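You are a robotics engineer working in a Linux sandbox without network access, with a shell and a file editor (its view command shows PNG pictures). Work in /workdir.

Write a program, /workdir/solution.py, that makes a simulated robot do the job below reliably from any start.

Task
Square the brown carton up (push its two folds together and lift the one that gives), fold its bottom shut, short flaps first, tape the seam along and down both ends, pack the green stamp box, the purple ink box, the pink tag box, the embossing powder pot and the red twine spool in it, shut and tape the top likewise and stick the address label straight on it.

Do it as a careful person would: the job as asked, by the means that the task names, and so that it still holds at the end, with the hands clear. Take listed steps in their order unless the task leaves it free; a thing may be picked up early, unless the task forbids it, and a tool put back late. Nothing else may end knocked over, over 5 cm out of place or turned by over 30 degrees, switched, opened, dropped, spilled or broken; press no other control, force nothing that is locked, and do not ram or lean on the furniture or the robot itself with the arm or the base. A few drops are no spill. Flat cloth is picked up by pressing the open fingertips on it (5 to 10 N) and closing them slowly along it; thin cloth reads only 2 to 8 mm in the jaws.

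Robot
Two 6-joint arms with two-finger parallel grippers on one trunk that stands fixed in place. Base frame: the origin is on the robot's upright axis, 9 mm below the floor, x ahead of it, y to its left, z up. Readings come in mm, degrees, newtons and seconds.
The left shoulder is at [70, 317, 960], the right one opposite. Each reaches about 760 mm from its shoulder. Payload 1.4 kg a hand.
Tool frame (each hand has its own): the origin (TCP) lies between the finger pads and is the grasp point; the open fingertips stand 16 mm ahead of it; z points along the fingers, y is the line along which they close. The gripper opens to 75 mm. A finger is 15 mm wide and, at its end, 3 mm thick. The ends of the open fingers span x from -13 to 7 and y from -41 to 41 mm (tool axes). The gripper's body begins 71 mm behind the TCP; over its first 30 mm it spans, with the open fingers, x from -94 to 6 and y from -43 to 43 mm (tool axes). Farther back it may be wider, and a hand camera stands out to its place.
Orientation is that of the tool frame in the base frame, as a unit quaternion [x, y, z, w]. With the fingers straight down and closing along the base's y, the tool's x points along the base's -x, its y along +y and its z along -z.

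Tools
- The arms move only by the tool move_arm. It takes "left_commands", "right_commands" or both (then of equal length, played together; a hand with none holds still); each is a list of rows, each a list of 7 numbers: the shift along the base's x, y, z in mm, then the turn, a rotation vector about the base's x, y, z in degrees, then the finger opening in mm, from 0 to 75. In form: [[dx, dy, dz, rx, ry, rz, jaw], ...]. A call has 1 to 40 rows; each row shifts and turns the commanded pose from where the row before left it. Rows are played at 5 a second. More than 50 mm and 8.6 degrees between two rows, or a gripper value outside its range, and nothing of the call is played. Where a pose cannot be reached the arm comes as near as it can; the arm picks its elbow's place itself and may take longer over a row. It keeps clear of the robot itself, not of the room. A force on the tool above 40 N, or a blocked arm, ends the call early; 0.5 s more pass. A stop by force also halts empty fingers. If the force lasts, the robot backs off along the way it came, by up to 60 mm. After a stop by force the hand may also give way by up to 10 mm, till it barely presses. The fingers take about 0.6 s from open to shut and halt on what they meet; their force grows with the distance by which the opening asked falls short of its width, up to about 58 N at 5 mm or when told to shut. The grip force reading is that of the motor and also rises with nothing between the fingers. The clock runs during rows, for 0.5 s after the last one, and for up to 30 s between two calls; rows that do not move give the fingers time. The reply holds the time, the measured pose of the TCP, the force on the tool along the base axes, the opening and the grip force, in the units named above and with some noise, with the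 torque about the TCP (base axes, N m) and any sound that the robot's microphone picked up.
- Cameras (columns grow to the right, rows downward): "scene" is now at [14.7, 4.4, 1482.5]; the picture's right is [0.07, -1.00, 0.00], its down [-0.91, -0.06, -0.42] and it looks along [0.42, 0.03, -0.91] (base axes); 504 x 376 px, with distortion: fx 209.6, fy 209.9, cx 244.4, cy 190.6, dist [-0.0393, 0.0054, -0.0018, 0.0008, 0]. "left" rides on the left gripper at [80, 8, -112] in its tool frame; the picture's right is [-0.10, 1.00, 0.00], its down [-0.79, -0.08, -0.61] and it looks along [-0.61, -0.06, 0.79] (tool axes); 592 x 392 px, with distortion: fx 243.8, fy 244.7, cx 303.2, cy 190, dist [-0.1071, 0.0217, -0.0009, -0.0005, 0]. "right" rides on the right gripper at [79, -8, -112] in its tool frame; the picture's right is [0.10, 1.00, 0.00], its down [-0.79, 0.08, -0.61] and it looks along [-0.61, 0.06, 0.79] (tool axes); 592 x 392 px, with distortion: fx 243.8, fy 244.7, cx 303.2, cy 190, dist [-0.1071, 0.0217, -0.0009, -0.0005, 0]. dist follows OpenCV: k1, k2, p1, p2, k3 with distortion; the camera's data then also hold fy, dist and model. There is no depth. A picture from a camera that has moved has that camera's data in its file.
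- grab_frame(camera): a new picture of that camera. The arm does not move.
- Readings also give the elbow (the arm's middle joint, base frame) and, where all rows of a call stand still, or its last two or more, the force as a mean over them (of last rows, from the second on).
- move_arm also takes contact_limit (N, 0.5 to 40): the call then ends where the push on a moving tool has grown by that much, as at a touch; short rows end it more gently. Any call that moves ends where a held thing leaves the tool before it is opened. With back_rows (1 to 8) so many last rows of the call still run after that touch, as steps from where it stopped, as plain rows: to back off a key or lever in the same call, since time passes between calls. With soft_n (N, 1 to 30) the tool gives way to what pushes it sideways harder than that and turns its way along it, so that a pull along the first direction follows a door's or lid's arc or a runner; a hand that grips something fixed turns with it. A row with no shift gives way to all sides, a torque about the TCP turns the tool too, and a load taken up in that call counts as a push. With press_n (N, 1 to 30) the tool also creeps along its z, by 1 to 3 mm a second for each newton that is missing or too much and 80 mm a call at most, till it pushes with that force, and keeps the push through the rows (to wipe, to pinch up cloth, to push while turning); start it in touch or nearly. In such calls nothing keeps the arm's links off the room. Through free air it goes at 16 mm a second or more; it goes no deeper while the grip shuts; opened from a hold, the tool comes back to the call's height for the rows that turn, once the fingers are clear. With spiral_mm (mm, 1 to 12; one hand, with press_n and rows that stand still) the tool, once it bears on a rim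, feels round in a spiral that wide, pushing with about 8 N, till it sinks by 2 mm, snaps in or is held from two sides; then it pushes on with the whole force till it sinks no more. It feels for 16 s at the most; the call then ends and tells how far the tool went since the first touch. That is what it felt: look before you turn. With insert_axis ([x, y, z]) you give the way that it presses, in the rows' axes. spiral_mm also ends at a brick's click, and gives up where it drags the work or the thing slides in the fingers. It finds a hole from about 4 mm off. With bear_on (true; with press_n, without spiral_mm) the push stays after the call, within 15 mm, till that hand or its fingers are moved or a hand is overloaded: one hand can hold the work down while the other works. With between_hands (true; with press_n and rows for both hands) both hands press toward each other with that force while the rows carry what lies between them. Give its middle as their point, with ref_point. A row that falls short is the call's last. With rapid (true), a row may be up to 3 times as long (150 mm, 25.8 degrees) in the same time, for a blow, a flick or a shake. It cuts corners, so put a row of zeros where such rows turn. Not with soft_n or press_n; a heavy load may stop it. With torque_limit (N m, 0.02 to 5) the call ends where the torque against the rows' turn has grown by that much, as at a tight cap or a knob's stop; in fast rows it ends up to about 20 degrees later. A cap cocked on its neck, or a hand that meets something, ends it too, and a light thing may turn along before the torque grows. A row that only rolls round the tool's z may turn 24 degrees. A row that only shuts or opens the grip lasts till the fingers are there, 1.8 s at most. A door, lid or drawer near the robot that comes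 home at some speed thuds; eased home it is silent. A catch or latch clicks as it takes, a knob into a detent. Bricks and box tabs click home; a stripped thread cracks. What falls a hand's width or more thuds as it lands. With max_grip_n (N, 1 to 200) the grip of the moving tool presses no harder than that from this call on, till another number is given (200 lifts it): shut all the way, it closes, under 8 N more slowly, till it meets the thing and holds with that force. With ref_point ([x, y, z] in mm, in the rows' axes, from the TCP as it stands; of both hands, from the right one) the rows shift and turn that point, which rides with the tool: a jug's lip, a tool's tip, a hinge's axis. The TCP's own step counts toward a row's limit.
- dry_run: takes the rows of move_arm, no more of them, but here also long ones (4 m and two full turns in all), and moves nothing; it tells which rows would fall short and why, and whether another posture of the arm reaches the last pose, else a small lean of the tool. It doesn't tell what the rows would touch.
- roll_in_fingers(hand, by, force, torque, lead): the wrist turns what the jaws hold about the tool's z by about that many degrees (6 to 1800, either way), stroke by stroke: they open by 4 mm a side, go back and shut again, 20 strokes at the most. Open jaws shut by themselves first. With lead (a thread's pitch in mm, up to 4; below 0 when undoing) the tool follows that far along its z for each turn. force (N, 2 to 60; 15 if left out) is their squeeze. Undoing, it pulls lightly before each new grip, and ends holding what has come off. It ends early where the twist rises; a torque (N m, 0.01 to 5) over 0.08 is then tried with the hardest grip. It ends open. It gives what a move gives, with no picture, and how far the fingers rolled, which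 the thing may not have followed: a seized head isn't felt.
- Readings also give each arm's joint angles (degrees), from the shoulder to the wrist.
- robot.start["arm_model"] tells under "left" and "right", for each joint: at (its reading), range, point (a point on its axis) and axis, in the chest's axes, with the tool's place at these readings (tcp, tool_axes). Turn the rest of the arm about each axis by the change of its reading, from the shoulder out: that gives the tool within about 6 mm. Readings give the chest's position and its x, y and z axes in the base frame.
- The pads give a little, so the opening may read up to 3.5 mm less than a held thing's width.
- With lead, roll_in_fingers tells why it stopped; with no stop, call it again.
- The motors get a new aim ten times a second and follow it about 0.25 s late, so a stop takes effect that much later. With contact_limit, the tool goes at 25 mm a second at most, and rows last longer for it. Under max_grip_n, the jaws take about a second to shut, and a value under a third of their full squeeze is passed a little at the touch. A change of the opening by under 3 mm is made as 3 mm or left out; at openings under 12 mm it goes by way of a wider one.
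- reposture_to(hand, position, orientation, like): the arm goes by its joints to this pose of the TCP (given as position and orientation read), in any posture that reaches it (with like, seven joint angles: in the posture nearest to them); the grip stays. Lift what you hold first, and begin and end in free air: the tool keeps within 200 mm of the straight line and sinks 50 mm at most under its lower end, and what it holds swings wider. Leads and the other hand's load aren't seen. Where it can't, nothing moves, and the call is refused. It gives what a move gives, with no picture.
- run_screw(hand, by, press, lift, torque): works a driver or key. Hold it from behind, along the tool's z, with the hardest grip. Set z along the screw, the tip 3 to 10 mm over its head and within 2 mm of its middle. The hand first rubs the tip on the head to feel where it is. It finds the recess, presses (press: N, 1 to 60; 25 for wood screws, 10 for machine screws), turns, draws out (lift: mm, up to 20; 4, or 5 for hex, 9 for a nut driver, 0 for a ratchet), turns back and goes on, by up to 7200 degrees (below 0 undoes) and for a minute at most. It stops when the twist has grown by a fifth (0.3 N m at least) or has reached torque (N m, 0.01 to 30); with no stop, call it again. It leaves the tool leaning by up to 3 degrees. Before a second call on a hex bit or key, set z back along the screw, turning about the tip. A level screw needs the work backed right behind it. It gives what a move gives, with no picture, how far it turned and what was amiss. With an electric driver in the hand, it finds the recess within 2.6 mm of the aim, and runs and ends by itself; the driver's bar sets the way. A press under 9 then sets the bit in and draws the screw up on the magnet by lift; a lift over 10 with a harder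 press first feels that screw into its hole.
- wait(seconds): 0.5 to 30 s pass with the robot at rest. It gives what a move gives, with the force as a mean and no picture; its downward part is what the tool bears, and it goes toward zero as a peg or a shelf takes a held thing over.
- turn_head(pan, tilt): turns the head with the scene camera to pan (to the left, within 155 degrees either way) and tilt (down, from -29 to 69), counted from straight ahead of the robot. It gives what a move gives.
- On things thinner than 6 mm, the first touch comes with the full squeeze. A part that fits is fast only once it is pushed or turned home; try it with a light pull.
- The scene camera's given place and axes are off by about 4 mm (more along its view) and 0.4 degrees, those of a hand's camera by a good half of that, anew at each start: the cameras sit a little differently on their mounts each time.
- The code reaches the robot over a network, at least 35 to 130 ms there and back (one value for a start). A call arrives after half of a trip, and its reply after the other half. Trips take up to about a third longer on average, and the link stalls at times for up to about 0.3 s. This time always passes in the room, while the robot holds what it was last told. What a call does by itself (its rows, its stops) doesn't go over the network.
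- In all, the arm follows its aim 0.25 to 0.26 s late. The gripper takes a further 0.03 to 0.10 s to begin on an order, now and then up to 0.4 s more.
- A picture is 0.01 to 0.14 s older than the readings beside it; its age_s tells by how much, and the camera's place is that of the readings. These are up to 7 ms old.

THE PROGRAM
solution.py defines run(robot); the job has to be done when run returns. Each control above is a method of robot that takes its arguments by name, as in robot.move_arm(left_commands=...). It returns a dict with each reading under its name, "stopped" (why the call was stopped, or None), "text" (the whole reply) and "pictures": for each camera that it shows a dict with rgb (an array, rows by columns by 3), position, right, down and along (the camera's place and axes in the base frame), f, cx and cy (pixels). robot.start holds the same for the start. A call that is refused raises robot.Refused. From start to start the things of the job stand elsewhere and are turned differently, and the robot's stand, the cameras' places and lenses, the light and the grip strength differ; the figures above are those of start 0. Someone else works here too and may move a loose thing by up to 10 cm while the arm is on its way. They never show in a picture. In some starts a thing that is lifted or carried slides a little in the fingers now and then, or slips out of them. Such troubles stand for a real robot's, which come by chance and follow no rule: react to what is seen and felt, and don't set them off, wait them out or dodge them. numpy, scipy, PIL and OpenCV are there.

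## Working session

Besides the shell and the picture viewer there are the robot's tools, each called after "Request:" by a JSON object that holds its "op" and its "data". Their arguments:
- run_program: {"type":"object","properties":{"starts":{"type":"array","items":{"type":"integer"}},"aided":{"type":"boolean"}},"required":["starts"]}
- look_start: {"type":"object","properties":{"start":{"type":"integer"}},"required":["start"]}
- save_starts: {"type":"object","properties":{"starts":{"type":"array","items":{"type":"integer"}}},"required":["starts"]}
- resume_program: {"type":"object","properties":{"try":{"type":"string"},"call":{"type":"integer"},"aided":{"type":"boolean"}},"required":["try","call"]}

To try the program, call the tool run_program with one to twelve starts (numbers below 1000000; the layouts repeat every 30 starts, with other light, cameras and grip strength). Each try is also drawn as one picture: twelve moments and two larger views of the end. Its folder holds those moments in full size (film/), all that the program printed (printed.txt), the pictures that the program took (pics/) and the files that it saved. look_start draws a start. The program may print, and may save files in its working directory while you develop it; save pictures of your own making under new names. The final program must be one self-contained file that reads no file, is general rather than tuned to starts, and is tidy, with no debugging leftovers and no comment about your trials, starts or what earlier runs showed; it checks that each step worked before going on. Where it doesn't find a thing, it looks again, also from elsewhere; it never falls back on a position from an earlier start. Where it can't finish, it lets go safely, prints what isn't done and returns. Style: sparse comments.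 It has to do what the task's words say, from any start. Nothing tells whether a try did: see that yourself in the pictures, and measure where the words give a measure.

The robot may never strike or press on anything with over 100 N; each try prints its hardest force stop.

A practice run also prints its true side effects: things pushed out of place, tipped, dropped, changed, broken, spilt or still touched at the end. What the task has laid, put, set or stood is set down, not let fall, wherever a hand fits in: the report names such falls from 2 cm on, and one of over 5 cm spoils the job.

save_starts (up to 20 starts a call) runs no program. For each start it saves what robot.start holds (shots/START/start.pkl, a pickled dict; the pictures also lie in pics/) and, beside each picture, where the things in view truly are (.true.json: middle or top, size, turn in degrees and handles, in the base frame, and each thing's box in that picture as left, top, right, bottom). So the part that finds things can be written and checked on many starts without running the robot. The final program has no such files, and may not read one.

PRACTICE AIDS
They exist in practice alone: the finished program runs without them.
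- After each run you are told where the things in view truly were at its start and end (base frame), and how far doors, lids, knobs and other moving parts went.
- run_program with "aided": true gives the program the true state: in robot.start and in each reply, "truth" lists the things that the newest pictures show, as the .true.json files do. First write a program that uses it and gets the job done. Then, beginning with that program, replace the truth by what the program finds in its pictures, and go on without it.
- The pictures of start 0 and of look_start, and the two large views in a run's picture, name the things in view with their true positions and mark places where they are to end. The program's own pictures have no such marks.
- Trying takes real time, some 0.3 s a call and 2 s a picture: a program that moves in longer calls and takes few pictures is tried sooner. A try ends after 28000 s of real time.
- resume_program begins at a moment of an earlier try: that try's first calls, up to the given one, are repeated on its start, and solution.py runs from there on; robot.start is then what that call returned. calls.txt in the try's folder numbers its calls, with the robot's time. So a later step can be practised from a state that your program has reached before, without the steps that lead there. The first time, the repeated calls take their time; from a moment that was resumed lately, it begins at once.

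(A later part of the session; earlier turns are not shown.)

Request:
{"op": "run_program", "data": {"starts": [147,148,149,150,151,152,153,154,155,156,157,158]}}

```text
start 147: the program ran to its end; ended at 1159 s after 611 calls; force stops 1, the hardest at 40 N; side effects: none; picture: runs/087_start147/film.png
truly, at the start (base frame, mm): brown carton middle [433.0, -76.0, 744.0], turned -101.0 degrees; green stamp box middle [448.0, 135.0, 763.0], turned 122.0 degrees; brown carton inside top [390.0, -68.0, 820.0], turned -101.0 degrees; purple ink box middle [522.0, 182.0, 761.0], turned 122.0 degrees; pink tag box middle [598.0, 230.0, 759.0], turned 122.0 degrees; embossing powder pot middle [440.0, 227.0, 767.0], turned 122.0 degrees; red twine spool middle [520.0, 278.0, 768.0], turned 122.0 degrees; address label middle [292.0, -565.0, 817.0], turned -82.0 degrees; brown carton back bottom flap middle [318.0, -207.0, 753.0], turned to 0.0 degrees (shut 90.0, open 0.0); brown carton front bottom flap middle [346.0, -60.0, 744.0], turned to 0.0 degrees (shut 90.0, open 0.0); brown carton back wall middle [405.0, -223.0, 753.0], turned to 178.0 degrees (shut 90.0, open 0.0); brown carton left bottom flap middle [356.0, -31.0, 750.0], turned to 0.0 degrees (shut 90.0, open 0.0); brown carton left wall middle [439.0, -47.0, 750.0], turned to 2.0 degrees (shut 90.0, open 0.0); brown carton back top flap middle [493.0, -240.0, 753.0], turned to 0.0 degrees (shut 90.0, open 0.0); brown carton front top flap middle [521.0, -93.0, 744.0], turned to 0.0 degrees (shut 90.0, open 0.0); brown carton left top flap middle [522.0, -63.0, 750.0], turned to 0.0 degrees (shut 90.0, open 0.0)
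truly, at the end (base frame, mm): brown carton middle [552.0, -125.0, 794.0], turned -146.0 degrees; address label middle [525.0, -90.0, 847.0], turned -55.0 degrees
truly, parts that move: brown carton back bottom flap turns from 90 (shut) to 0 (open) degrees: 0 at the start, -3.2 to 90.3 on the way, 89.9 at the end; brown carton front bottom flap turns from 90 (shut) to 0 (open) degrees: 0 at the start, -1.9 to 90.3 on the way, 89.9 at the end; brown carton back wall turns from 90 (shut) to 0 (open) degrees: 178 at the start, 45 to 178 on the way, 90.2 at the end; brown carton left bottom flap turns from 90 (shut) to 0 (open) degrees: 0 at the start, 0 to 95.5 on the way, 89.7 at the end; brown carton left wall turns from 90 (shut) to 0 (open) degrees: 2 at the start, 2 to 107 on the way, 89.8 at the end; brown carton back top flap turns from 90 (shut) to 0 (open) degrees: 0 at the start, -1.3 to 90.7 on the way, 89.8 at the end; brown carton front top flap turns from 90 (shut) to 0 (open) degrees: 0 at the start, -0.1 to 90.3 on the way, 89.9 at the end; brown carton left top flap turns from 90 (shut) to 0 (open) degrees: 0 at the start, -93.7 to 96.1 on the way, 89.7 at the end
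The carton is packed, taped and labelled.

start 148: the program ran to its end; ended at 1057 s after 572 calls; force stops 0; side effects: none; picture: runs/087_start148/film.png
truly, at the start (base frame, mm): brown carton middle [482.0, -6.0, 748.0], turned -90.0 degrees; green stamp box middle [578.0, 224.0, 767.0], turned -147.0 degrees; brown carton inside top [437.0, -6.0, 825.0], turned -90.0 degrees; purple ink box middle [530.0, 297.0, 765.0], turned -147.0 degrees; pink tag box middle [480.0, 372.0, 763.0], turned -147.0 degrees; embossing powder pot middle [487.0, 214.0, 771.0], turned -147.0 degrees; red twine spool middle [434.0, 293.0, 772.0], turned -147.0 degrees; address label middle [478.0, -535.0, 821.0], turned -72.0 degrees; label feeder middle [503.0, -527.0, 784.0], turned -72.0 degrees; red tape gun middle [476.0, -329.0, 775.0], turned 0.0 degrees; brown carton right bottom flap middle [396.0, -186.0, 751.0], turned to -0.0 degrees (shut 90.0, open 0.0); brown carton back bottom flap middle [393.0, -156.0, 757.0], turned to 0.0 degrees (shut 90.0, open 0.0); brown carton back wall middle [481.0, -156.0, 757.0], turned to 178.0 degrees (shut 90.0, open 0.0); order goods board middle [497.0, 281.0, 751.0], turned -147.0 degrees; brown carton back top flap middle [570.0, -156.0, 757.0], turned to 0.0 degrees (shut 90.0, open 0.0)
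truly, at the end (base frame, mm): brown carton middle [542.0, -110.0, 799.0], turned -150.0 degrees; address label middle [512.0, -72.0, 851.0], turned -59.0 degrees
truly, parts that move: brown carton right bottom flap turns from 90 (shut) to 0 (open) degrees: -0 at the start, -0 to 100.6 on the way, 89.7 at the end; brown carton back bottom flap turns from 90 (shut) to 0 (open) degrees: 0 at the start, -1.5 to 90.6 on the way, 89.9 at the end; brown carton back wall turns from 90 (shut) to 0 (open) degrees: 178 at the start, 45 to 178 on the way, 90.2 at the end; brown carton back top flap turns from 90 (shut) to 0 (open) degrees: 0 at the start, -1.3 to 90.8 on the way, 90 at the end; brown carton left bottom flap turns from 90 (shut) to 0 (open) degrees: 0 at the start, 0 to 100.2 on the way, 89.7 at the end; brown carton front bottom flap turns from 90 (shut) to 0 (open) degrees: 0 at the start, -1.4 to 90.3 on the way, 89.9 at the end; brown carton left wall turns from 90 (shut) to 0 (open) degrees: 2 at the start, 2 to 107.9 on the way, 89.8 at the end; brown carton left top flap turns from 90 (shut) to 0 (open) degrees: 0 at the start, -92.1 to 97.9 on the way, 89.8 at the end
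The carton is packed, taped and labelled.

start 149: the program ran to its end; ended at 1068 s after 574 calls; force stops 0; side effects: none; picture: runs/087_start149/film.png
truly, at the start (base frame, mm): brown carton middle [390.0, 239.0, 752.0], turned -60.0 degrees; green stamp box middle [318.0, 425.0, 771.0], turned -174.0 degrees; brown carton inside top [351.0, 216.0, 828.0], turned -60.0 degrees; purple ink box middle [309.0, 513.0, 769.0], turned -174.0 degrees; pink tag box middle [300.0, 602.0, 767.0], turned -174.0 degrees; embossing powder pot middle [232.0, 459.0, 775.0], turned -174.0 degrees; red twine spool middle [223.0, 553.0, 776.0], turned -174.0 degrees; address label middle [513.0, -282.0, 825.0], turned -62.0 degrees; brown carton back bottom flap middle [389.0, 65.0, 761.0], turned to 0.0 degrees (shut 90.0, open 0.0); brown carton left wall middle [374.0, 265.0, 758.0], turned to 2.0 degrees (shut 90.0, open 0.0); order goods board middle [273.0, 513.0, 755.0], turned -174.0 degrees; brown carton front bottom flap middle [313.0, 194.0, 752.0], turned to 0.0 degrees (shut 90.0, open 0.0); brown carton left bottom flap middle [301.0, 222.0, 758.0], turned to 0.0 degrees (shut 90.0, open 0.0); brown carton left top flap middle [448.0, 308.0, 758.0], turned to 0.0 degrees (shut 90.0, open 0.0); brown carton back wall middle [465.0, 110.0, 761.0], turned to 178.0 degrees (shut 90.0, open 0.0); brown carton front top flap middle [466.0, 284.0, 752.0], turned to 0.0 degrees (shut 90.0, open 0.0)
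truly, at the end (base frame, mm): brown carton middle [491.0, 46.0, 802.0], turned -141.0 degrees; address label middle [462.0, 78.0, 855.0], turned -51.0 degrees; brown carton back top flap middle [419.0, 136.0, 853.0], turned to 89.6 degrees (shut 90.0, open 0.0); brown carton right top flap middle [390.0, 63.0, 849.0], turned to 89.7 degrees (shut 90.0, open 0.0); brown carton front top flap middle [467.0, 76.0, 853.0], turned to 89.9 degrees (shut 90.0, open 0.0)
truly, parts that move: brown carton back bottom flap turns from 90 (shut) to 0 (open) degrees: 0 at the start, -2.8 to 90.5 on the way, 89.9 at the end; brown carton left wall turns from 90 (shut) to 0 (open) degrees: 2 at the start, 2 to 111.8 on the way, 89.8 at the end; brown carton front bottom flap turns from 90 (shut) to 0 (open) degrees: 0 at the start, -2.8 to 90.3 on the way, 89.9 at the end; brown carton left bottom flap turns from 90 (shut) to 0 (open) degrees: 0 at the start, 0 to 99.2 on the way, 89.7 at the end; brown carton left top flap turns from 90 (shut) to 0 (open) degrees: 0 at the start, -96 to 96.5 on the way, 89.7 at the end; brown carton back wall turns from 90 (shut) to 0 (open) degrees: 178 at the start, 45 to 178 on the way, 90.2 at the end; brown carton front top flap turns from 90 (shut) to 0 (open) degrees: 0 at the start, 0 to 90.3 on the way, 89.9 at the end; brown carton right bottom flap turns from 90 (shut) to 0 (open) degrees: -0 at the start, -0 to 98.5 on the way, 89.7 at the end
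The carton is packed, taped and labelled.

start 150: the program ran to its end; ended at 1247 s after 650 calls; force stops 0; side effects: none; picture: runs/087_start150/film.png
truly, at the start (base frame, mm): brown carton middle [465.0, 271.0, 740.0], turned -70.0 degrees; green stamp box middle [577.0, 557.0, 759.0], turned -91.0 degrees; brown carton inside top [423.0, 256.0, 817.0], turned -70.0 degrees; purple ink box middle [489.0, 559.0, 757.0], turned -91.0 degrees; pink tag box middle [399.0, 561.0, 755.0], turned -91.0 degrees; embossing powder pot middle [533.0, 476.0, 763.0], turned -91.0 degrees; red twine spool middle [438.0, 478.0, 764.0], turned -91.0 degrees; address label middle [540.0, -255.0, 814.0], turned -82.0 degrees; brown carton back bottom flap middle [434.0, 100.0, 749.0], turned to 0.0 degrees (shut 90.0, open 0.0); brown carton front bottom flap middle [382.0, 241.0, 740.0], turned to 0.0 degrees (shut 90.0, open 0.0); red tape gun middle [529.0, -58.0, 767.0], turned 1.0 degrees; brown carton back wall middle [517.0, 131.0, 749.0], turned to 178.0 degrees (shut 90.0, open 0.0); brown carton left bottom flap middle [375.0, 270.0, 747.0], turned to 0.0 degrees (shut 90.0, open 0.0); order goods board middle [484.0, 523.0, 743.0], turned -91.0 degrees; brown carton left wall middle [455.0, 300.0, 747.0], turned to 2.0 degrees (shut 90.0, open 0.0); brown carton back top flap middle [601.0, 162.0, 749.0], turned to 0.0 degrees (shut 90.0, open 0.0)
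truly, at the end (base frame, mm): brown carton middle [496.0, 69.0, 791.0], turned -141.0 degrees; address label middle [466.0, 102.0, 844.0], turned -51.0 degrees; brown carton right top flap middle [394.0, 86.0, 838.0], turned to 89.7 degrees (shut 90.0, open 0.0)
truly, parts that move: brown carton back bottom flap turns from 90 (shut) to 0 (open) degrees: 0 at the start, -1.5 to 90.5 on the way, 90 at the end; brown carton front bottom flap turns from 90 (shut) to 0 (open) degrees: 0 at the start, -0.9 to 90.3 on the way, 90 at the end; brown carton back wall turns from 90 (shut) to 0 (open) degrees: 178 at the start, 45 to 178 on the way, 90.2 at the end; brown carton left bottom flap turns from 90 (shut) to 0 (open) degrees: 0 at the start, 0 to 99.2 on the way, 89.7 at the end; brown carton left wall turns from 90 (shut) to 0 (open) degrees: 2 at the start, 2 to 112.9 on the way, 89.8 at the end; brown carton back top flap turns from 90 (shut) to 0 (open) degrees: 0 at the start, -1.5 to 90.6 on the way, 89.9 at the end; brown carton left top flap turns from 90 (shut) to 0 (open) degrees: 0 at the start, -95.7 to 95.6 on the way, 89.7 at the end; brown carton front top flap turns from 90 (shut) to 0 (open) degrees: 0 at the start, -0.4 to 90.3 on the way, 89.9 at the end
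The carton is packed, taped and labelled.

start 151: the program ran to its end; ended at 1145 s after 596 calls; force stops 0; side effects: none; picture: runs/087_start151/film.png
truly, at the start (base frame, mm): green stamp box middle [541.0, 563.0, 753.0], turned -65.0 degrees; brown carton inside top [463.0, 191.0, 811.0], turned -71.0 degrees; purple ink box middle [462.0, 526.0, 751.0], turned -65.0 degrees; pink tag box middle [381.0, 487.0, 749.0], turned -65.0 degrees; embossing powder pot middle [539.0, 471.0, 757.0], turned -65.0 degrees; red twine spool middle [453.0, 431.0, 758.0], turned -65.0 degrees; address label middle [549.0, -327.0, 808.0], turned -72.0 degrees; brown carton back bottom flap middle [469.0, 34.0, 743.0], turned to 0.0 degrees (shut 90.0, open 0.0); brown carton front bottom flap middle [421.0, 177.0, 734.0], turned to 0.0 degrees (shut 90.0, open 0.0); brown carton left bottom flap middle [415.0, 206.0, 741.0], turned to 0.0 degrees (shut 90.0, open 0.0); brown carton right bottom flap middle [482.0, 7.0, 737.0], turned to -0.0 degrees (shut 90.0, open 0.0); brown carton back wall middle [553.0, 63.0, 743.0], turned to 178.0 degrees (shut 90.0, open 0.0); brown carton left wall middle [496.0, 233.0, 741.0], turned to 2.0 degrees (shut 90.0, open 0.0); red tape gun middle [547.0, -136.0, 761.0], turned 8.0 degrees; order goods board middle [474.0, 491.0, 737.0], turned -65.0 degrees; brown carton back top flap middle [637.0, 91.0, 743.0], turned to 0.0 degrees (shut 90.0, open 0.0)
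truly, at the end (base frame, mm): brown carton middle [507.0, -14.0, 785.0], turned -149.0 degrees; address label middle [484.0, 23.0, 838.0], turned -59.0 degrees
truly, parts that move: brown carton back bottom flap turns from 90 (shut) to 0 (open) degrees: 0 at the start, -1.5 to 90.5 on the way, 89.9 at the end; brown carton front bottom flap turns from 90 (shut) to 0 (open) degrees: 0 at the start, -1.2 to 90.3 on the way, 90 at the end; brown carton left bottom flap turns from 90 (shut) to 0 (open) degrees: 0 at the start, 0 to 98.3 on the way, 89.7 at the end; brown carton right bottom flap turns from 90 (shut) to 0 (open) degrees: -0 at the start, -0 to 99.1 on the way, 89.7 at the end; brown carton back wall turns from 90 (shut) to 0 (open) degrees: 178 at the start, 45 to 178 on the way, 90.2 at the end; brown carton left wall turns from 90 (shut) to 0 (open) degrees: 2 at the start, 2 to 109 on the way, 89.8 at the end; brown carton back top flap turns from 90 (shut) to 0 (open) degrees: 0 at the start, -1.3 to 90.6 on the way, 89.9 at the end; brown carton left top flap turns from 90 (shut) to 0 (open) degrees: 0 at the start, -96 to 95.1 on the way, 89.8 at the end
The carton is packed, taped and labelled.

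start 152: the program ran to its end; ended at 1074 s after 582 calls; force stops 0; side effects: none; picture: runs/087_start152/film.png
truly, at the start (base frame, mm): brown carton middle [451.0, 20.0, 747.0], turned -95.0 degrees; green stamp box middle [586.0, 347.0, 766.0], turned -74.0 degrees; brown carton inside top [406.0, 24.0, 823.0], turned -95.0 degrees; purple ink box middle [502.0, 322.0, 764.0], turned -74.0 degrees; pink tag box middle [416.0, 297.0, 762.0], turned -74.0 degrees; embossing powder pot middle [569.0, 257.0, 770.0], turned -74.0 degrees; red twine spool middle [478.0, 230.0, 771.0], turned -74.0 degrees; address label middle [430.0, -503.0, 820.0], turned -88.0 degrees; label feeder middle [455.0, -502.0, 782.0], turned -88.0 degrees; red tape gun middle [430.0, -290.0, 774.0], turned -18.0 degrees; brown carton right bottom flap middle [349.0, -152.0, 749.0], turned to -0.0 degrees (shut 90.0, open 0.0); brown carton right wall middle [434.0, -160.0, 749.0], turned to 2.0 degrees (shut 90.0, open 0.0); brown carton back bottom flap middle [348.0, -121.0, 756.0], turned to 0.0 degrees (shut 90.0, open 0.0); brown carton back wall middle [437.0, -130.0, 756.0], turned to 178.0 degrees (shut 90.0, open 0.0); order goods board middle [508.0, 287.0, 750.0], turned -74.0 degrees; brown carton back top flap middle [525.0, -138.0, 756.0], turned to 0.0 degrees (shut 90.0, open 0.0)
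truly, at the end (base frame, mm): brown carton middle [508.0, -47.0, 798.0], turned -150.0 degrees; address label middle [483.0, -12.0, 850.0], turned -59.0 degrees
truly, parts that move: brown carton right bottom flap turns from 90 (shut) to 0 (open) degrees: -0 at the start, -0 to 101 on the way, 89.7 at the end; brown carton right wall turns from 90 (shut) to 0 (open) degrees: 2 at the start, 2 to 135 on the way, 89.8 at the end; brown carton back bottom flap turns from 90 (shut) to 0 (open) degrees: 0 at the start, -1 to 90.6 on the way, 90 at the end; brown carton back wall turns from 90 (shut) to 0 (open) degrees: 178 at the start, 45 to 178 on the way, 90.2 at the end; brown carton back top flap turns from 90 (shut) to 0 (open) degrees: 0 at the start, -1.3 to 90.7 on the way, 89.9 at the end; brown carton left bottom flap turns from 90 (shut) to 0 (open) degrees: 0 at the start, 0 to 100.2 on the way, 89.7 at the end; brown carton front bottom flap turns from 90 (shut) to 0 (open) degrees: 0 at the start, -1.3 to 90.3 on the way, 89.9 at the end; brown carton left wall turns from 90 (shut) to 0 (open) degrees: 2 at the start, 2 to 111.6 on the way, 89.8 at the end
The carton is packed, taped and labelled.

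start 153: the program ran to its end; ended at 1152 s after 614 calls; force stops 0; side effects: none; picture: runs/087_start153/film.png
truly, at the start (base frame, mm): brown carton middle [496.0, 45.0, 740.0], turned -99.0 degrees; green stamp box middle [675.0, 266.0, 759.0], turned -155.0 degrees; brown carton inside top [452.0, 52.0, 816.0], turned -99.0 degrees; purple ink box middle [638.0, 346.0, 757.0], turned -155.0 degrees; pink tag box middle [600.0, 427.0, 755.0], turned -155.0 degrees; embossing powder pot middle [583.0, 269.0, 763.0], turned -155.0 degrees; red twine spool middle [543.0, 356.0, 764.0], turned -155.0 degrees; address label middle [478.0, -461.0, 813.0], turned -98.0 degrees; brown carton back bottom flap middle [385.0, -90.0, 749.0], turned to 0.0 degrees (shut 90.0, open 0.0); brown carton front bottom flap middle [408.0, 58.0, 740.0], turned to 0.0 degrees (shut 90.0, open 0.0); brown carton back wall middle [473.0, -103.0, 749.0], turned to 178.0 degrees (shut 90.0, open 0.0); brown carton left bottom flap middle [417.0, 88.0, 746.0], turned to 0.0 degrees (shut 90.0, open 0.0); brown carton left wall middle [501.0, 74.0, 746.0], turned to 2.0 degrees (shut 90.0, open 0.0); brown carton back top flap middle [560.0, -117.0, 749.0], turned to 0.0 degrees (shut 90.0, open 0.0); brown carton front top flap middle [584.0, 31.0, 740.0], turned to 0.0 degrees (shut 90.0, open 0.0); brown carton left top flap middle [585.0, 61.0, 746.0], turned to 0.0 degrees (shut 90.0, open 0.0)
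truly, at the end (base frame, mm): brown carton middle [495.0, -50.0, 790.0], turned -149.0 degrees; address label middle [467.0, -15.0, 843.0], turned -58.0 degrees
truly, parts that move: brown carton back bottom flap turns from 90 (shut) to 0 (open) degrees: 0 at the start, -1.9 to 90.5 on the way, 89.9 at the end; brown carton front bottom flap turns from 90 (shut) to 0 (open) degrees: 0 at the start, -1.7 to 90.3 on the way, 89.9 at the end; brown carton back wall turns from 90 (shut) to 0 (open) degrees: 178 at the start, 45 to 178 on the way, 90.3 at the end; brown carton left bottom flap turns from 90 (shut) to 0 (open) degrees: 0 at the start, 0 to 99.1 on the way, 89.7 at the end; brown carton left wall turns from 90 (shut) to 0 (open) degrees: 2 at the start, 2 to 135 on the way, 89.7 at the end; brown carton back top flap turns from 90 (shut) to 0 (open) degrees: 0 at the start, -0.7 to 90.7 on the way, 90.1 at the end; brown carton front top flap turns from 90 (shut) to 0 (open) degrees: 0 at the start, -0.1 to 90.3 on the way, 90.1 at the end; brown carton left top flap turns from 90 (shut) to 0 (open) degrees: 0 at the start, -96.4 to 96.5 on the way, 89.8 at the end
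The carton is packed, taped and labelled.

start 154: the program ran to its end; ended at 1097 s after 583 calls; force stops 0; side effects: none; picture: runs/087_start154/film.png
truly, at the start (base frame, mm): brown carton middle [403.0, 88.0, 749.0], turned -82.0 degrees; green stamp box middle [360.0, 466.0, 769.0], turned 18.0 degrees; brown carton inside top [358.0, 82.0, 826.0], turned -82.0 degrees; purple ink box middle [388.0, 383.0, 767.0], turned 18.0 degrees; pink tag box middle [416.0, 297.0, 765.0], turned 18.0 degrees; embossing powder pot middle [451.0, 452.0, 773.0], turned 18.0 degrees; red twine spool middle [481.0, 362.0, 774.0], turned 18.0 degrees; address label middle [437.0, -414.0, 823.0], turned -76.0 degrees; brown carton back bottom flap middle [335.0, -72.0, 758.0], turned to 0.0 degrees (shut 90.0, open 0.0); brown carton front bottom flap middle [315.0, 76.0, 749.0], turned to 0.0 degrees (shut 90.0, open 0.0); brown carton left bottom flap middle [314.0, 107.0, 756.0], turned to 0.0 degrees (shut 90.0, open 0.0); brown carton back wall middle [423.0, -60.0, 758.0], turned to 178.0 degrees (shut 90.0, open 0.0); brown carton left wall middle [399.0, 118.0, 756.0], turned to 2.0 degrees (shut 90.0, open 0.0); brown carton back top flap middle [511.0, -48.0, 758.0], turned to 0.0 degrees (shut 90.0, open 0.0); red tape gun middle [389.0, -236.0, 777.0], turned 2.0 degrees; brown carton front top flap middle [491.0, 100.0, 749.0], turned to 0.0 degrees (shut 90.0, open 0.0)
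truly, at the end (base frame, mm): brown carton middle [499.0, -36.0, 800.0], turned -147.0 degrees; address label middle [476.0, 1.0, 853.0], turned -55.0 degrees; brown carton right top flap middle [399.0, -10.0, 847.0], turned to 89.8 degrees (shut 90.0, open 0.0); brown carton back top flap middle [435.0, 60.0, 851.0], turned to 90.0 degrees (shut 90.0, open 0.0)
truly, parts that move: brown carton back bottom flap turns from 90 (shut) to 0 (open) degrees: 0 at the start, -1.8 to 90.6 on the way, 89.9 at the end; brown carton front bottom flap turns from 90 (shut) to 0 (open) degrees: 0 at the start, -1.4 to 90.3 on the way, 89.9 at the end; brown carton left bottom flap turns from 90 (shut) to 0 (open) degrees: 0 at the start, 0 to 100.3 on the way, 89.7 at the end; brown carton back wall turns from 90 (shut) to 0 (open) degrees: 178 at the start, 45 to 178 on the way, 90.3 at the end; brown carton left wall turns from 90 (shut) to 0 (open) degrees: 2 at the start, 2 to 135 on the way, 89.7 at the end; brown carton back top flap turns from 90 (shut) to 0 (open) degrees: 0 at the start, -1.1 to 90.8 on the way, 90 at the end; brown carton front top flap turns from 90 (shut) to 0 (open) degrees: 0 at the start, -1 to 90.3 on the way, 90.1 at the end; brown carton left top flap turns from 90 (shut) to 0 (open) degrees: 0 at the start, -94.4 to 97.3 on the way, 89.8 at the end
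The carton is packed, taped and labelled.

start 155: the program ran to its end; ended at 1057 s after 565 calls; force stops 0; side effects: none; picture: runs/087_start155/film.png
truly, at the start (base frame, mm): brown carton middle [468.0, 102.0, 734.0], turned -87.0 degrees; green stamp box middle [534.0, 429.0, 753.0], turned -69.0 degrees; brown carton inside top [424.0, 99.0, 811.0], turned -87.0 degrees; purple ink box middle [452.0, 397.0, 751.0], turned -69.0 degrees; pink tag box middle [368.0, 365.0, 749.0], turned -69.0 degrees; embossing powder pot middle [524.0, 337.0, 757.0], turned -69.0 degrees; red twine spool middle [436.0, 303.0, 758.0], turned -69.0 degrees; address label middle [555.0, -414.0, 808.0], turned -68.0 degrees; brown carton back bottom flap middle [387.0, -53.0, 743.0], turned to 0.0 degrees (shut 90.0, open 0.0); brown carton front bottom flap middle [380.0, 97.0, 734.0], turned to 0.0 degrees (shut 90.0, open 0.0); brown carton left bottom flap middle [382.0, 127.0, 741.0], turned to 0.0 degrees (shut 90.0, open 0.0); order goods board middle [461.0, 362.0, 737.0], turned -69.0 degrees; brown carton back wall middle [476.0, -48.0, 743.0], turned to 178.0 degrees (shut 90.0, open 0.0); brown carton left wall middle [467.0, 132.0, 741.0], turned to 2.0 degrees (shut 90.0, open 0.0); brown carton back top flap middle [565.0, -43.0, 743.0], turned to 0.0 degrees (shut 90.0, open 0.0); brown carton left top flap middle [552.0, 136.0, 741.0], turned to 0.0 degrees (shut 90.0, open 0.0)
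truly, at the end (base frame, mm): brown carton middle [507.0, -63.0, 785.0], turned -151.0 degrees; address label middle [485.0, -23.0, 838.0], turned -61.0 degrees
truly, parts that move: brown carton back bottom flap turns from 90 (shut) to 0 (open) degrees: 0 at the start, -1.5 to 90.5 on the way, 89.9 at the end; brown carton front bottom flap turns from 90 (shut) to 0 (open) degrees: 0 at the start, -1.5 to 90.3 on the way, 89.9 at the end; brown carton left bottom flap turns from 90 (shut) to 0 (open) degrees: 0 at the start, 0 to 95.3 on the way, 89.7 at the end; brown carton back wall turns from 90 (shut) to 0 (open) degrees: 178 at the start, 45 to 178 on the way, 90.3 at the end; brown carton left wall turns from 90 (shut) to 0 (open) degrees: 2 at the start, 2 to 111.3 on the way, 89.7 at the end; brown carton back top flap turns from 90 (shut) to 0 (open) degrees: 0 at the start, 0 to 90.7 on the way, 90 at the end; brown carton left top flap turns from 90 (shut) to 0 (open) degrees: 0 at the start, -94 to 96 on the way, 89.8 at the end; brown carton front top flap turns from 90 (shut) to 0 (open) degrees: 0 at the start, -0.3 to 90.3 on the way, 90.1 at the end
The carton is packed, taped and labelled.

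start 156: the program ran to its end; ended at 1195 s after 651 calls; force stops 0; side effects: none; picture: runs/087_start156/film.png
truly, at the start (base frame, mm): green stamp box middle [484.0, 424.0, 753.0], turned -162.0 degrees; brown carton inside top [472.0, 220.0, 810.0], turned -86.0 degrees; purple ink box middle [457.0, 507.0, 751.0], turned -162.0 degrees; pink tag box middle [428.0, 593.0, 749.0], turned -162.0 degrees; embossing powder pot middle [393.0, 438.0, 757.0], turned -162.0 degrees; red twine spool middle [363.0, 528.0, 758.0], turned -162.0 degrees; address label middle [579.0, -264.0, 807.0], turned -85.0 degrees; brown carton back bottom flap middle [438.0, 67.0, 743.0], turned to 0.0 degrees (shut 90.0, open 0.0); brown carton right bottom flap middle [444.0, 38.0, 736.0], turned to -0.0 degrees (shut 90.0, open 0.0); brown carton back wall middle [527.0, 74.0, 743.0], turned to 178.0 degrees (shut 90.0, open 0.0); brown carton front bottom flap middle [428.0, 217.0, 734.0], turned to 0.0 degrees (shut 90.0, open 0.0); brown carton left bottom flap middle [430.0, 247.0, 740.0], turned to 0.0 degrees (shut 90.0, open 0.0); order goods board middle [421.0, 500.0, 737.0], turned -162.0 degrees; red tape gun middle [535.0, -114.0, 761.0], turned 1.0 degrees; brown carton left wall middle [514.0, 253.0, 740.0], turned to 2.0 degrees (shut 90.0, open 0.0); brown carton back top flap middle [615.0, 80.0, 743.0], turned to 0.0 degrees (shut 90.0, open 0.0)
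truly, at the end (base frame, mm): brown carton middle [435.0, -41.0, 45.0], turned 4.0 degrees; green stamp box middle [417.0, -140.0, 32.0], turned 107.0 degrees; brown carton inside top [440.0, -117.0, 0.0], turned 4.0 degrees; purple ink box middle [512.0, -139.0, 18.0], turned 3.0 degrees; embossing powder pot middle [463.0, -170.0, 17.0], turned 76.0 degrees; address label middle [579.0, -264.0, 807.0], turned -85.0 degrees
truly, parts that move: brown carton back bottom flap turns from 90 (shut) to 0 (open) degrees: 0 at the start, -0.9 to 90.5 on the way, 90 at the end; brown carton right bottom flap turns from 90 (shut) to 0 (open) degrees: -0 at the start, -0 to 99.3 on the way, 89.7 at the end; brown carton back wall turns from 90 (shut) to 0 (open) degrees: 178 at the start, 45 to 178 on the way, 90.3 at the end; brown carton front bottom flap turns from 90 (shut) to 0 (open) degrees: 0 at the start, -0.6 to 90.3 on the way, 89.8 at the end; brown carton left bottom flap turns from 90 (shut) to 0 (open) degrees: 0 at the start, 0 to 98.8 on the way, 89.7 at the end; brown carton left wall turns from 90 (shut) to 0 (open) degrees: 2 at the start, 2 to 135 on the way, 89.7 at the end; brown carton back top flap turns from 90 (shut) to 0 (open) degrees: 0 at the start, -12.6 to 90.7 on the way, 46.5 at the end; brown carton left top flap turns from 90 (shut) to 0 (open) degrees: 0 at the start, -95.7 to 96.7 on the way, 87.2 at the end
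Stopped because the carton is not to be seen. Not done: tape its top; stick the label on.

start 157: the program ran to its end; ended at 1164 s after 618 calls; force stops 0; side effects: none; picture: runs/087_start157/film.png
truly, at the start (base frame, mm): brown carton middle [467.0, 240.0, 749.0], turned 30.0 degrees; green stamp box middle [468.0, 586.0, 768.0], turned -88.0 degrees; brown carton inside top [489.0, 201.0, 825.0], turned 30.0 degrees; purple ink box middle [380.0, 582.0, 766.0], turned -88.0 degrees; pink tag box middle [290.0, 578.0, 764.0], turned -88.0 degrees; embossing powder pot middle [430.0, 502.0, 772.0], turned -88.0 degrees; red twine spool middle [335.0, 498.0, 773.0], turned -88.0 degrees; address label middle [579.0, -161.0, 822.0], turned -79.0 degrees; order goods board middle [378.0, 546.0, 752.0], turned -88.0 degrees; brown carton left bottom flap middle [483.0, 151.0, 755.0], turned to 0.0 degrees (shut 90.0, open 0.0); brown carton left wall middle [440.0, 225.0, 755.0], turned to 2.0 degrees (shut 90.0, open 0.0); brown carton front bottom flap middle [511.0, 163.0, 749.0], turned to 0.0 degrees (shut 90.0, open 0.0); brown carton left top flap middle [398.0, 298.0, 755.0], turned to 0.0 degrees (shut 90.0, open 0.0); red tape gun middle [560.0, -16.0, 776.0], turned 17.0 degrees; brown carton front top flap middle [422.0, 317.0, 749.0], turned to 0.0 degrees (shut 90.0, open 0.0); label feeder middle [604.0, -156.0, 784.0], turned -79.0 degrees
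truly, at the end (base frame, mm): brown carton middle [495.0, 102.0, 800.0], turned -138.0 degrees; address label middle [462.0, 136.0, 853.0], turned -46.0 degrees; brown carton right top flap middle [393.0, 113.0, 847.0], turned to 89.8 degrees (shut 90.0, open 0.0); brown carton back top flap middle [417.0, 188.0, 850.0], turned to 90.1 degrees (shut 90.0, open 0.0); brown carton front top flap middle [470.0, 131.0, 851.0], turned to 90.1 degrees (shut 90.0, open 0.0)
truly, parts that move: brown carton left bottom flap turns from 90 (shut) to 0 (open) degrees: 0 at the start, 0 to 99.7 on the way, 89.7 at the end; brown carton left wall turns from 90 (shut) to 0 (open) degrees: 2 at the start, 2 to 110 on the way, 89.8 at the end; brown carton front bottom flap turns from 90 (shut) to 0 (open) degrees: 0 at the start, -0.5 to 90.3 on the way, 89.7 at the end; brown carton left top flap turns from 90 (shut) to 0 (open) degrees: 0 at the start, -95.6 to 99.1 on the way, 89.8 at the end; brown carton front top flap turns from 90 (shut) to 0 (open) degrees: 0 at the start, -20.4 to 90.3 on the way, 90.1 at the end; brown carton back wall turns from 90 (shut) to 0 (open) degrees: 178 at the start, 45 to 178 on the way, 90.2 at the end; brown carton back top flap turns from 90 (shut) to 0 (open) degrees: 0 at the start, -12.7 to 90.9 on the way, 90.1 at the end; brown carton back bottom flap turns from 90 (shut) to 0 (open) degrees: 0 at the start, -1.5 to 90.6 on the way, 89.7 at the end
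The carton is packed, taped and labelled.

start 158: the program ran to its end; ended at 1161 s after 611 calls; force stops 0; side effects: none; picture: runs/087_start158/film.png
truly, at the start (base frame, mm): brown carton middle [405.0, -13.0, 733.0], turned -36.0 degrees; green stamp box middle [569.0, 233.0, 752.0], turned -179.0 degrees; brown carton inside top [379.0, -49.0, 810.0], turned -36.0 degrees; purple ink box middle [568.0, 321.0, 750.0], turned -179.0 degrees; pink tag box middle [566.0, 411.0, 748.0], turned -179.0 degrees; embossing powder pot middle [486.0, 274.0, 756.0], turned -179.0 degrees; red twine spool middle [485.0, 369.0, 757.0], turned -179.0 degrees; address label middle [427.0, -459.0, 806.0], turned -93.0 degrees; label feeder middle [453.0, -461.0, 769.0], turned -93.0 degrees; red tape gun middle [403.0, -268.0, 760.0], turned -21.0 degrees; brown carton back bottom flap middle [474.0, -173.0, 742.0], turned to 0.0 degrees (shut 90.0, open 0.0); napkin middle [694.0, -484.0, 759.0], its own corners [[723.0, -408.0, 733.0], [783.0, -548.0, 739.0], [643.0, -579.0, 732.0], [572.0, -418.0, 732.0]], 31% lying open; order goods board middle [532.0, 324.0, 736.0], turned -179.0 degrees; brown carton front bottom flap middle [353.0, -84.0, 733.0], turned to 0.0 degrees (shut 90.0, open 0.0)
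truly, at the end (base frame, mm): brown carton middle [503.0, -64.0, 784.0], turned -151.0 degrees; address label middle [473.0, -25.0, 837.0], turned -61.0 degrees
truly, parts that move: brown carton back bottom flap turns from 90 (shut) to 0 (open) degrees: 0 at the start, -1.5 to 90.5 on the way, 89.9 at the end; brown carton front bottom flap turns from 90 (shut) to 0 (open) degrees: 0 at the start, -1.5 to 90.3 on the way, 89.9 at the end; brown carton left bottom flap turns from 90 (shut) to 0 (open) degrees: 0 at the start, 0 to 98.3 on the way, 89.7 at the end; brown carton left top flap turns from 90 (shut) to 0 (open) degrees: 0 at the start, -93.5 to 97.7 on the way, 89.8 at the end; brown carton left wall turns from 90 (shut) to 0 (open) degrees: 2 at the start, 2 to 135 on the way, 89.8 at the end; brown carton front top flap turns from 90 (shut) to 0 (open) degrees: 0 at the start, 0 to 90.3 on the way, 90.1 at the end; brown carton back wall turns from 90 (shut) to 0 (open) degrees: 178 at the start, 45 to 178 on the way, 90.2 at the end; brown carton back top flap turns from 90 (shut) to 0 (open) degrees: 0 at the start, -1.3 to 90.8 on the way, 90 at the end
The carton is packed, taped and labelled.
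```

```bash
cd /workdir; ls runs/087_start156/pics | grep png | tail -90 | tr '\n' ' '; cat dev/sc.py
```

```text
436_right.png 445_scene.png 446_left.png 447_right.png 451_scene.png 452_left.png 453_right.png 455_scene.png 460_scene.png 462_scene.png 467_scene.png 469_scene.png 470_right.png 476_scene.png 477_right.png 479_scene.png 480_left.png 481_scene.png 482_right.png 491_scene.png 492_scene.png 494_scene.png 495_right.png 505_scene.png 506_left.png 507_right.png 510_scene.png 511_right.png 517_scene.png 518_right.png 520_scene.png 521_left.png 525_scene.png 526_left.png 527_right.png 531_scene.png 532_left.png 536_scene.png 537_left.png 538_right.png 541_scene.png 542_right.png 544_scene.png 545_right.png 553_scene.png 558_scene.png 560_scene.png 565_scene.png 567_scene.png 568_right.png 574_scene.png 575_right.png 577_scene.png 578_left.png 579_scene.png 580_right.png 587_scene.png 588_scene.png 594_scene.png 595_scene.png 601_scene.png 602_scene.png 612_scene.png 613_left.png 617_scene.png 618_left.png 619_right.png 622_left.png 625_scene.png 626_left.png 627_right.png 630_left.png 633_scene.png 634_left.png 635_right.png 638_scene.png 639_left.png 643_scene.png 644_left.png 645_right.png 648_left.png 651_scene.png 652_left.png 653_right.png 656_left.png 659_scene.png 660_left.png 661_right.png 665_scene.png 666_right.png #!/usr/bin/env python3
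"""sc.py RUNDIR FIRST [COUNT] : montage of the scene pictures from that number on"""
import sys,glob,cv2,numpy as np
d,first=sys.argv[1],int(sys.argv[2]); n=int(sys.argv[3]) if len(sys.argv)>3 else 12
fs=[f for f in sorted(glob.glob(f'/workdir/runs/{d}/pics/*_scene.png')) if int(f.split('/')[-1].split('_')[0])>=first][:n]
ims=[]
for f in fs:
    im=cv2.resize(cv2.imread(f)[60:320,90:420],None,fx=1.1,fy=1.1,interpolation=cv2.INTER_CUBIC); cv2.putText(im,f.split('/')[-1][:3],(4,16),0,.55,(0,255,255),2); ims.append(im)
ims+=[0*ims[0]]*(-len(ims)%4)
cv2.imwrite(sys.argv[4] if len(sys.argv)>4 else '/workdir/v/m.png',np.vstack([np.hstack(ims[i:i+4]) for i in range(0,len(ims),4)]))
```

View /workdir/runs/087_start156/film.png

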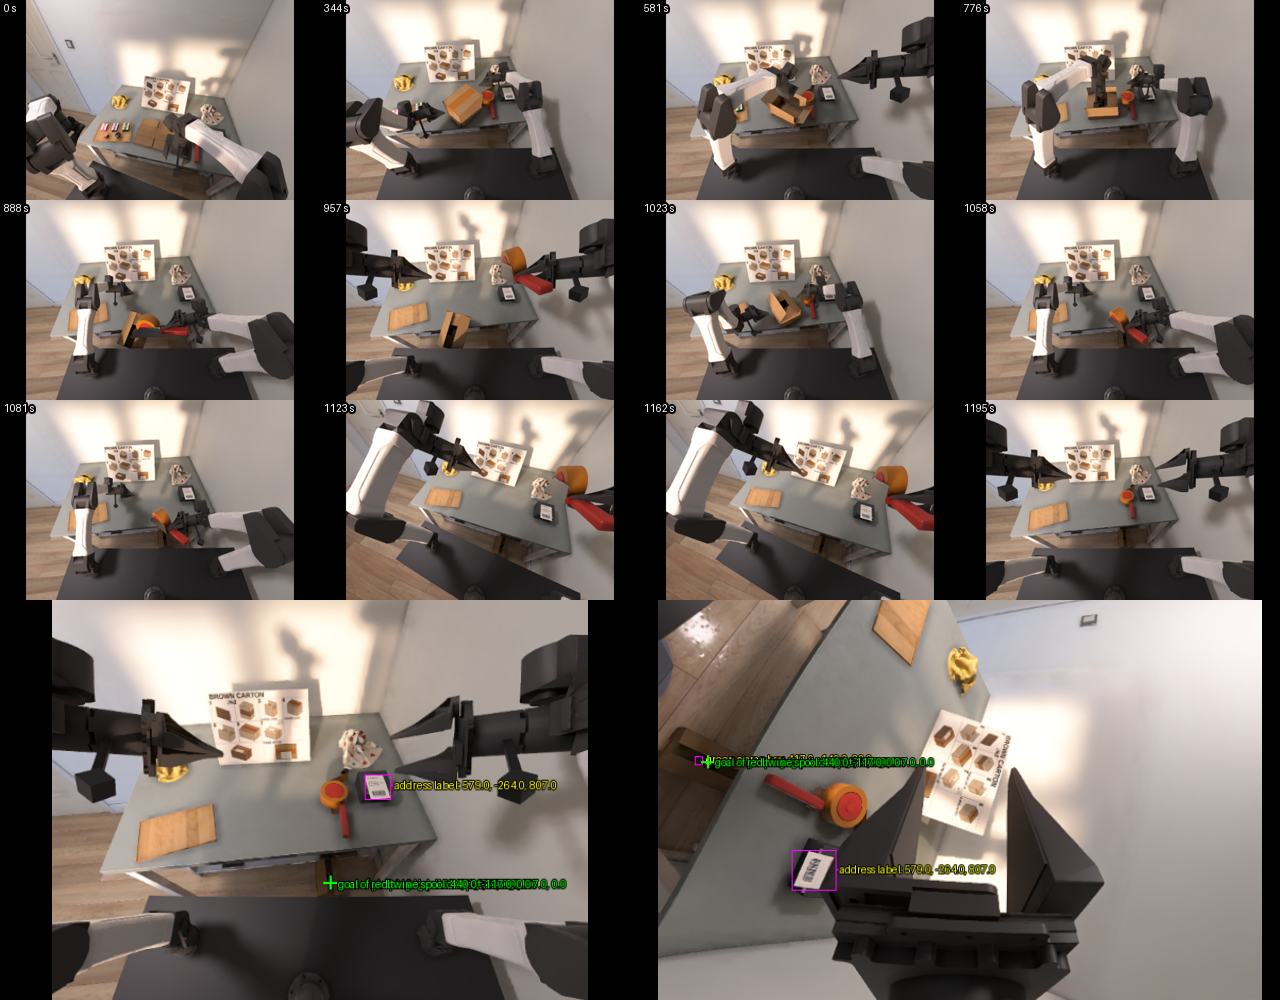

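```bash
cd /workdir && dev/sc.py 087_start156 451 12 v/a.png; dev/sc.py 087_start156 565 8 v/b.png; python3 -c "
import cv2,numpy as np
cv2.imwrite('v/m.png',np.vstack([cv2.imread('v/a.png'),cv2.imread('v/b.png')]))
d='runs/087_start156/pics/'
ims=[cv2.imread(d+f+'.png') for f in ('480_left','482_right','578_left','580_right')]
cv2.imwrite('v/a.png',np.vstack([np.hstack(ims[:2]),np.hstack(ims[2:])]))"
```

```text
(no output)
```

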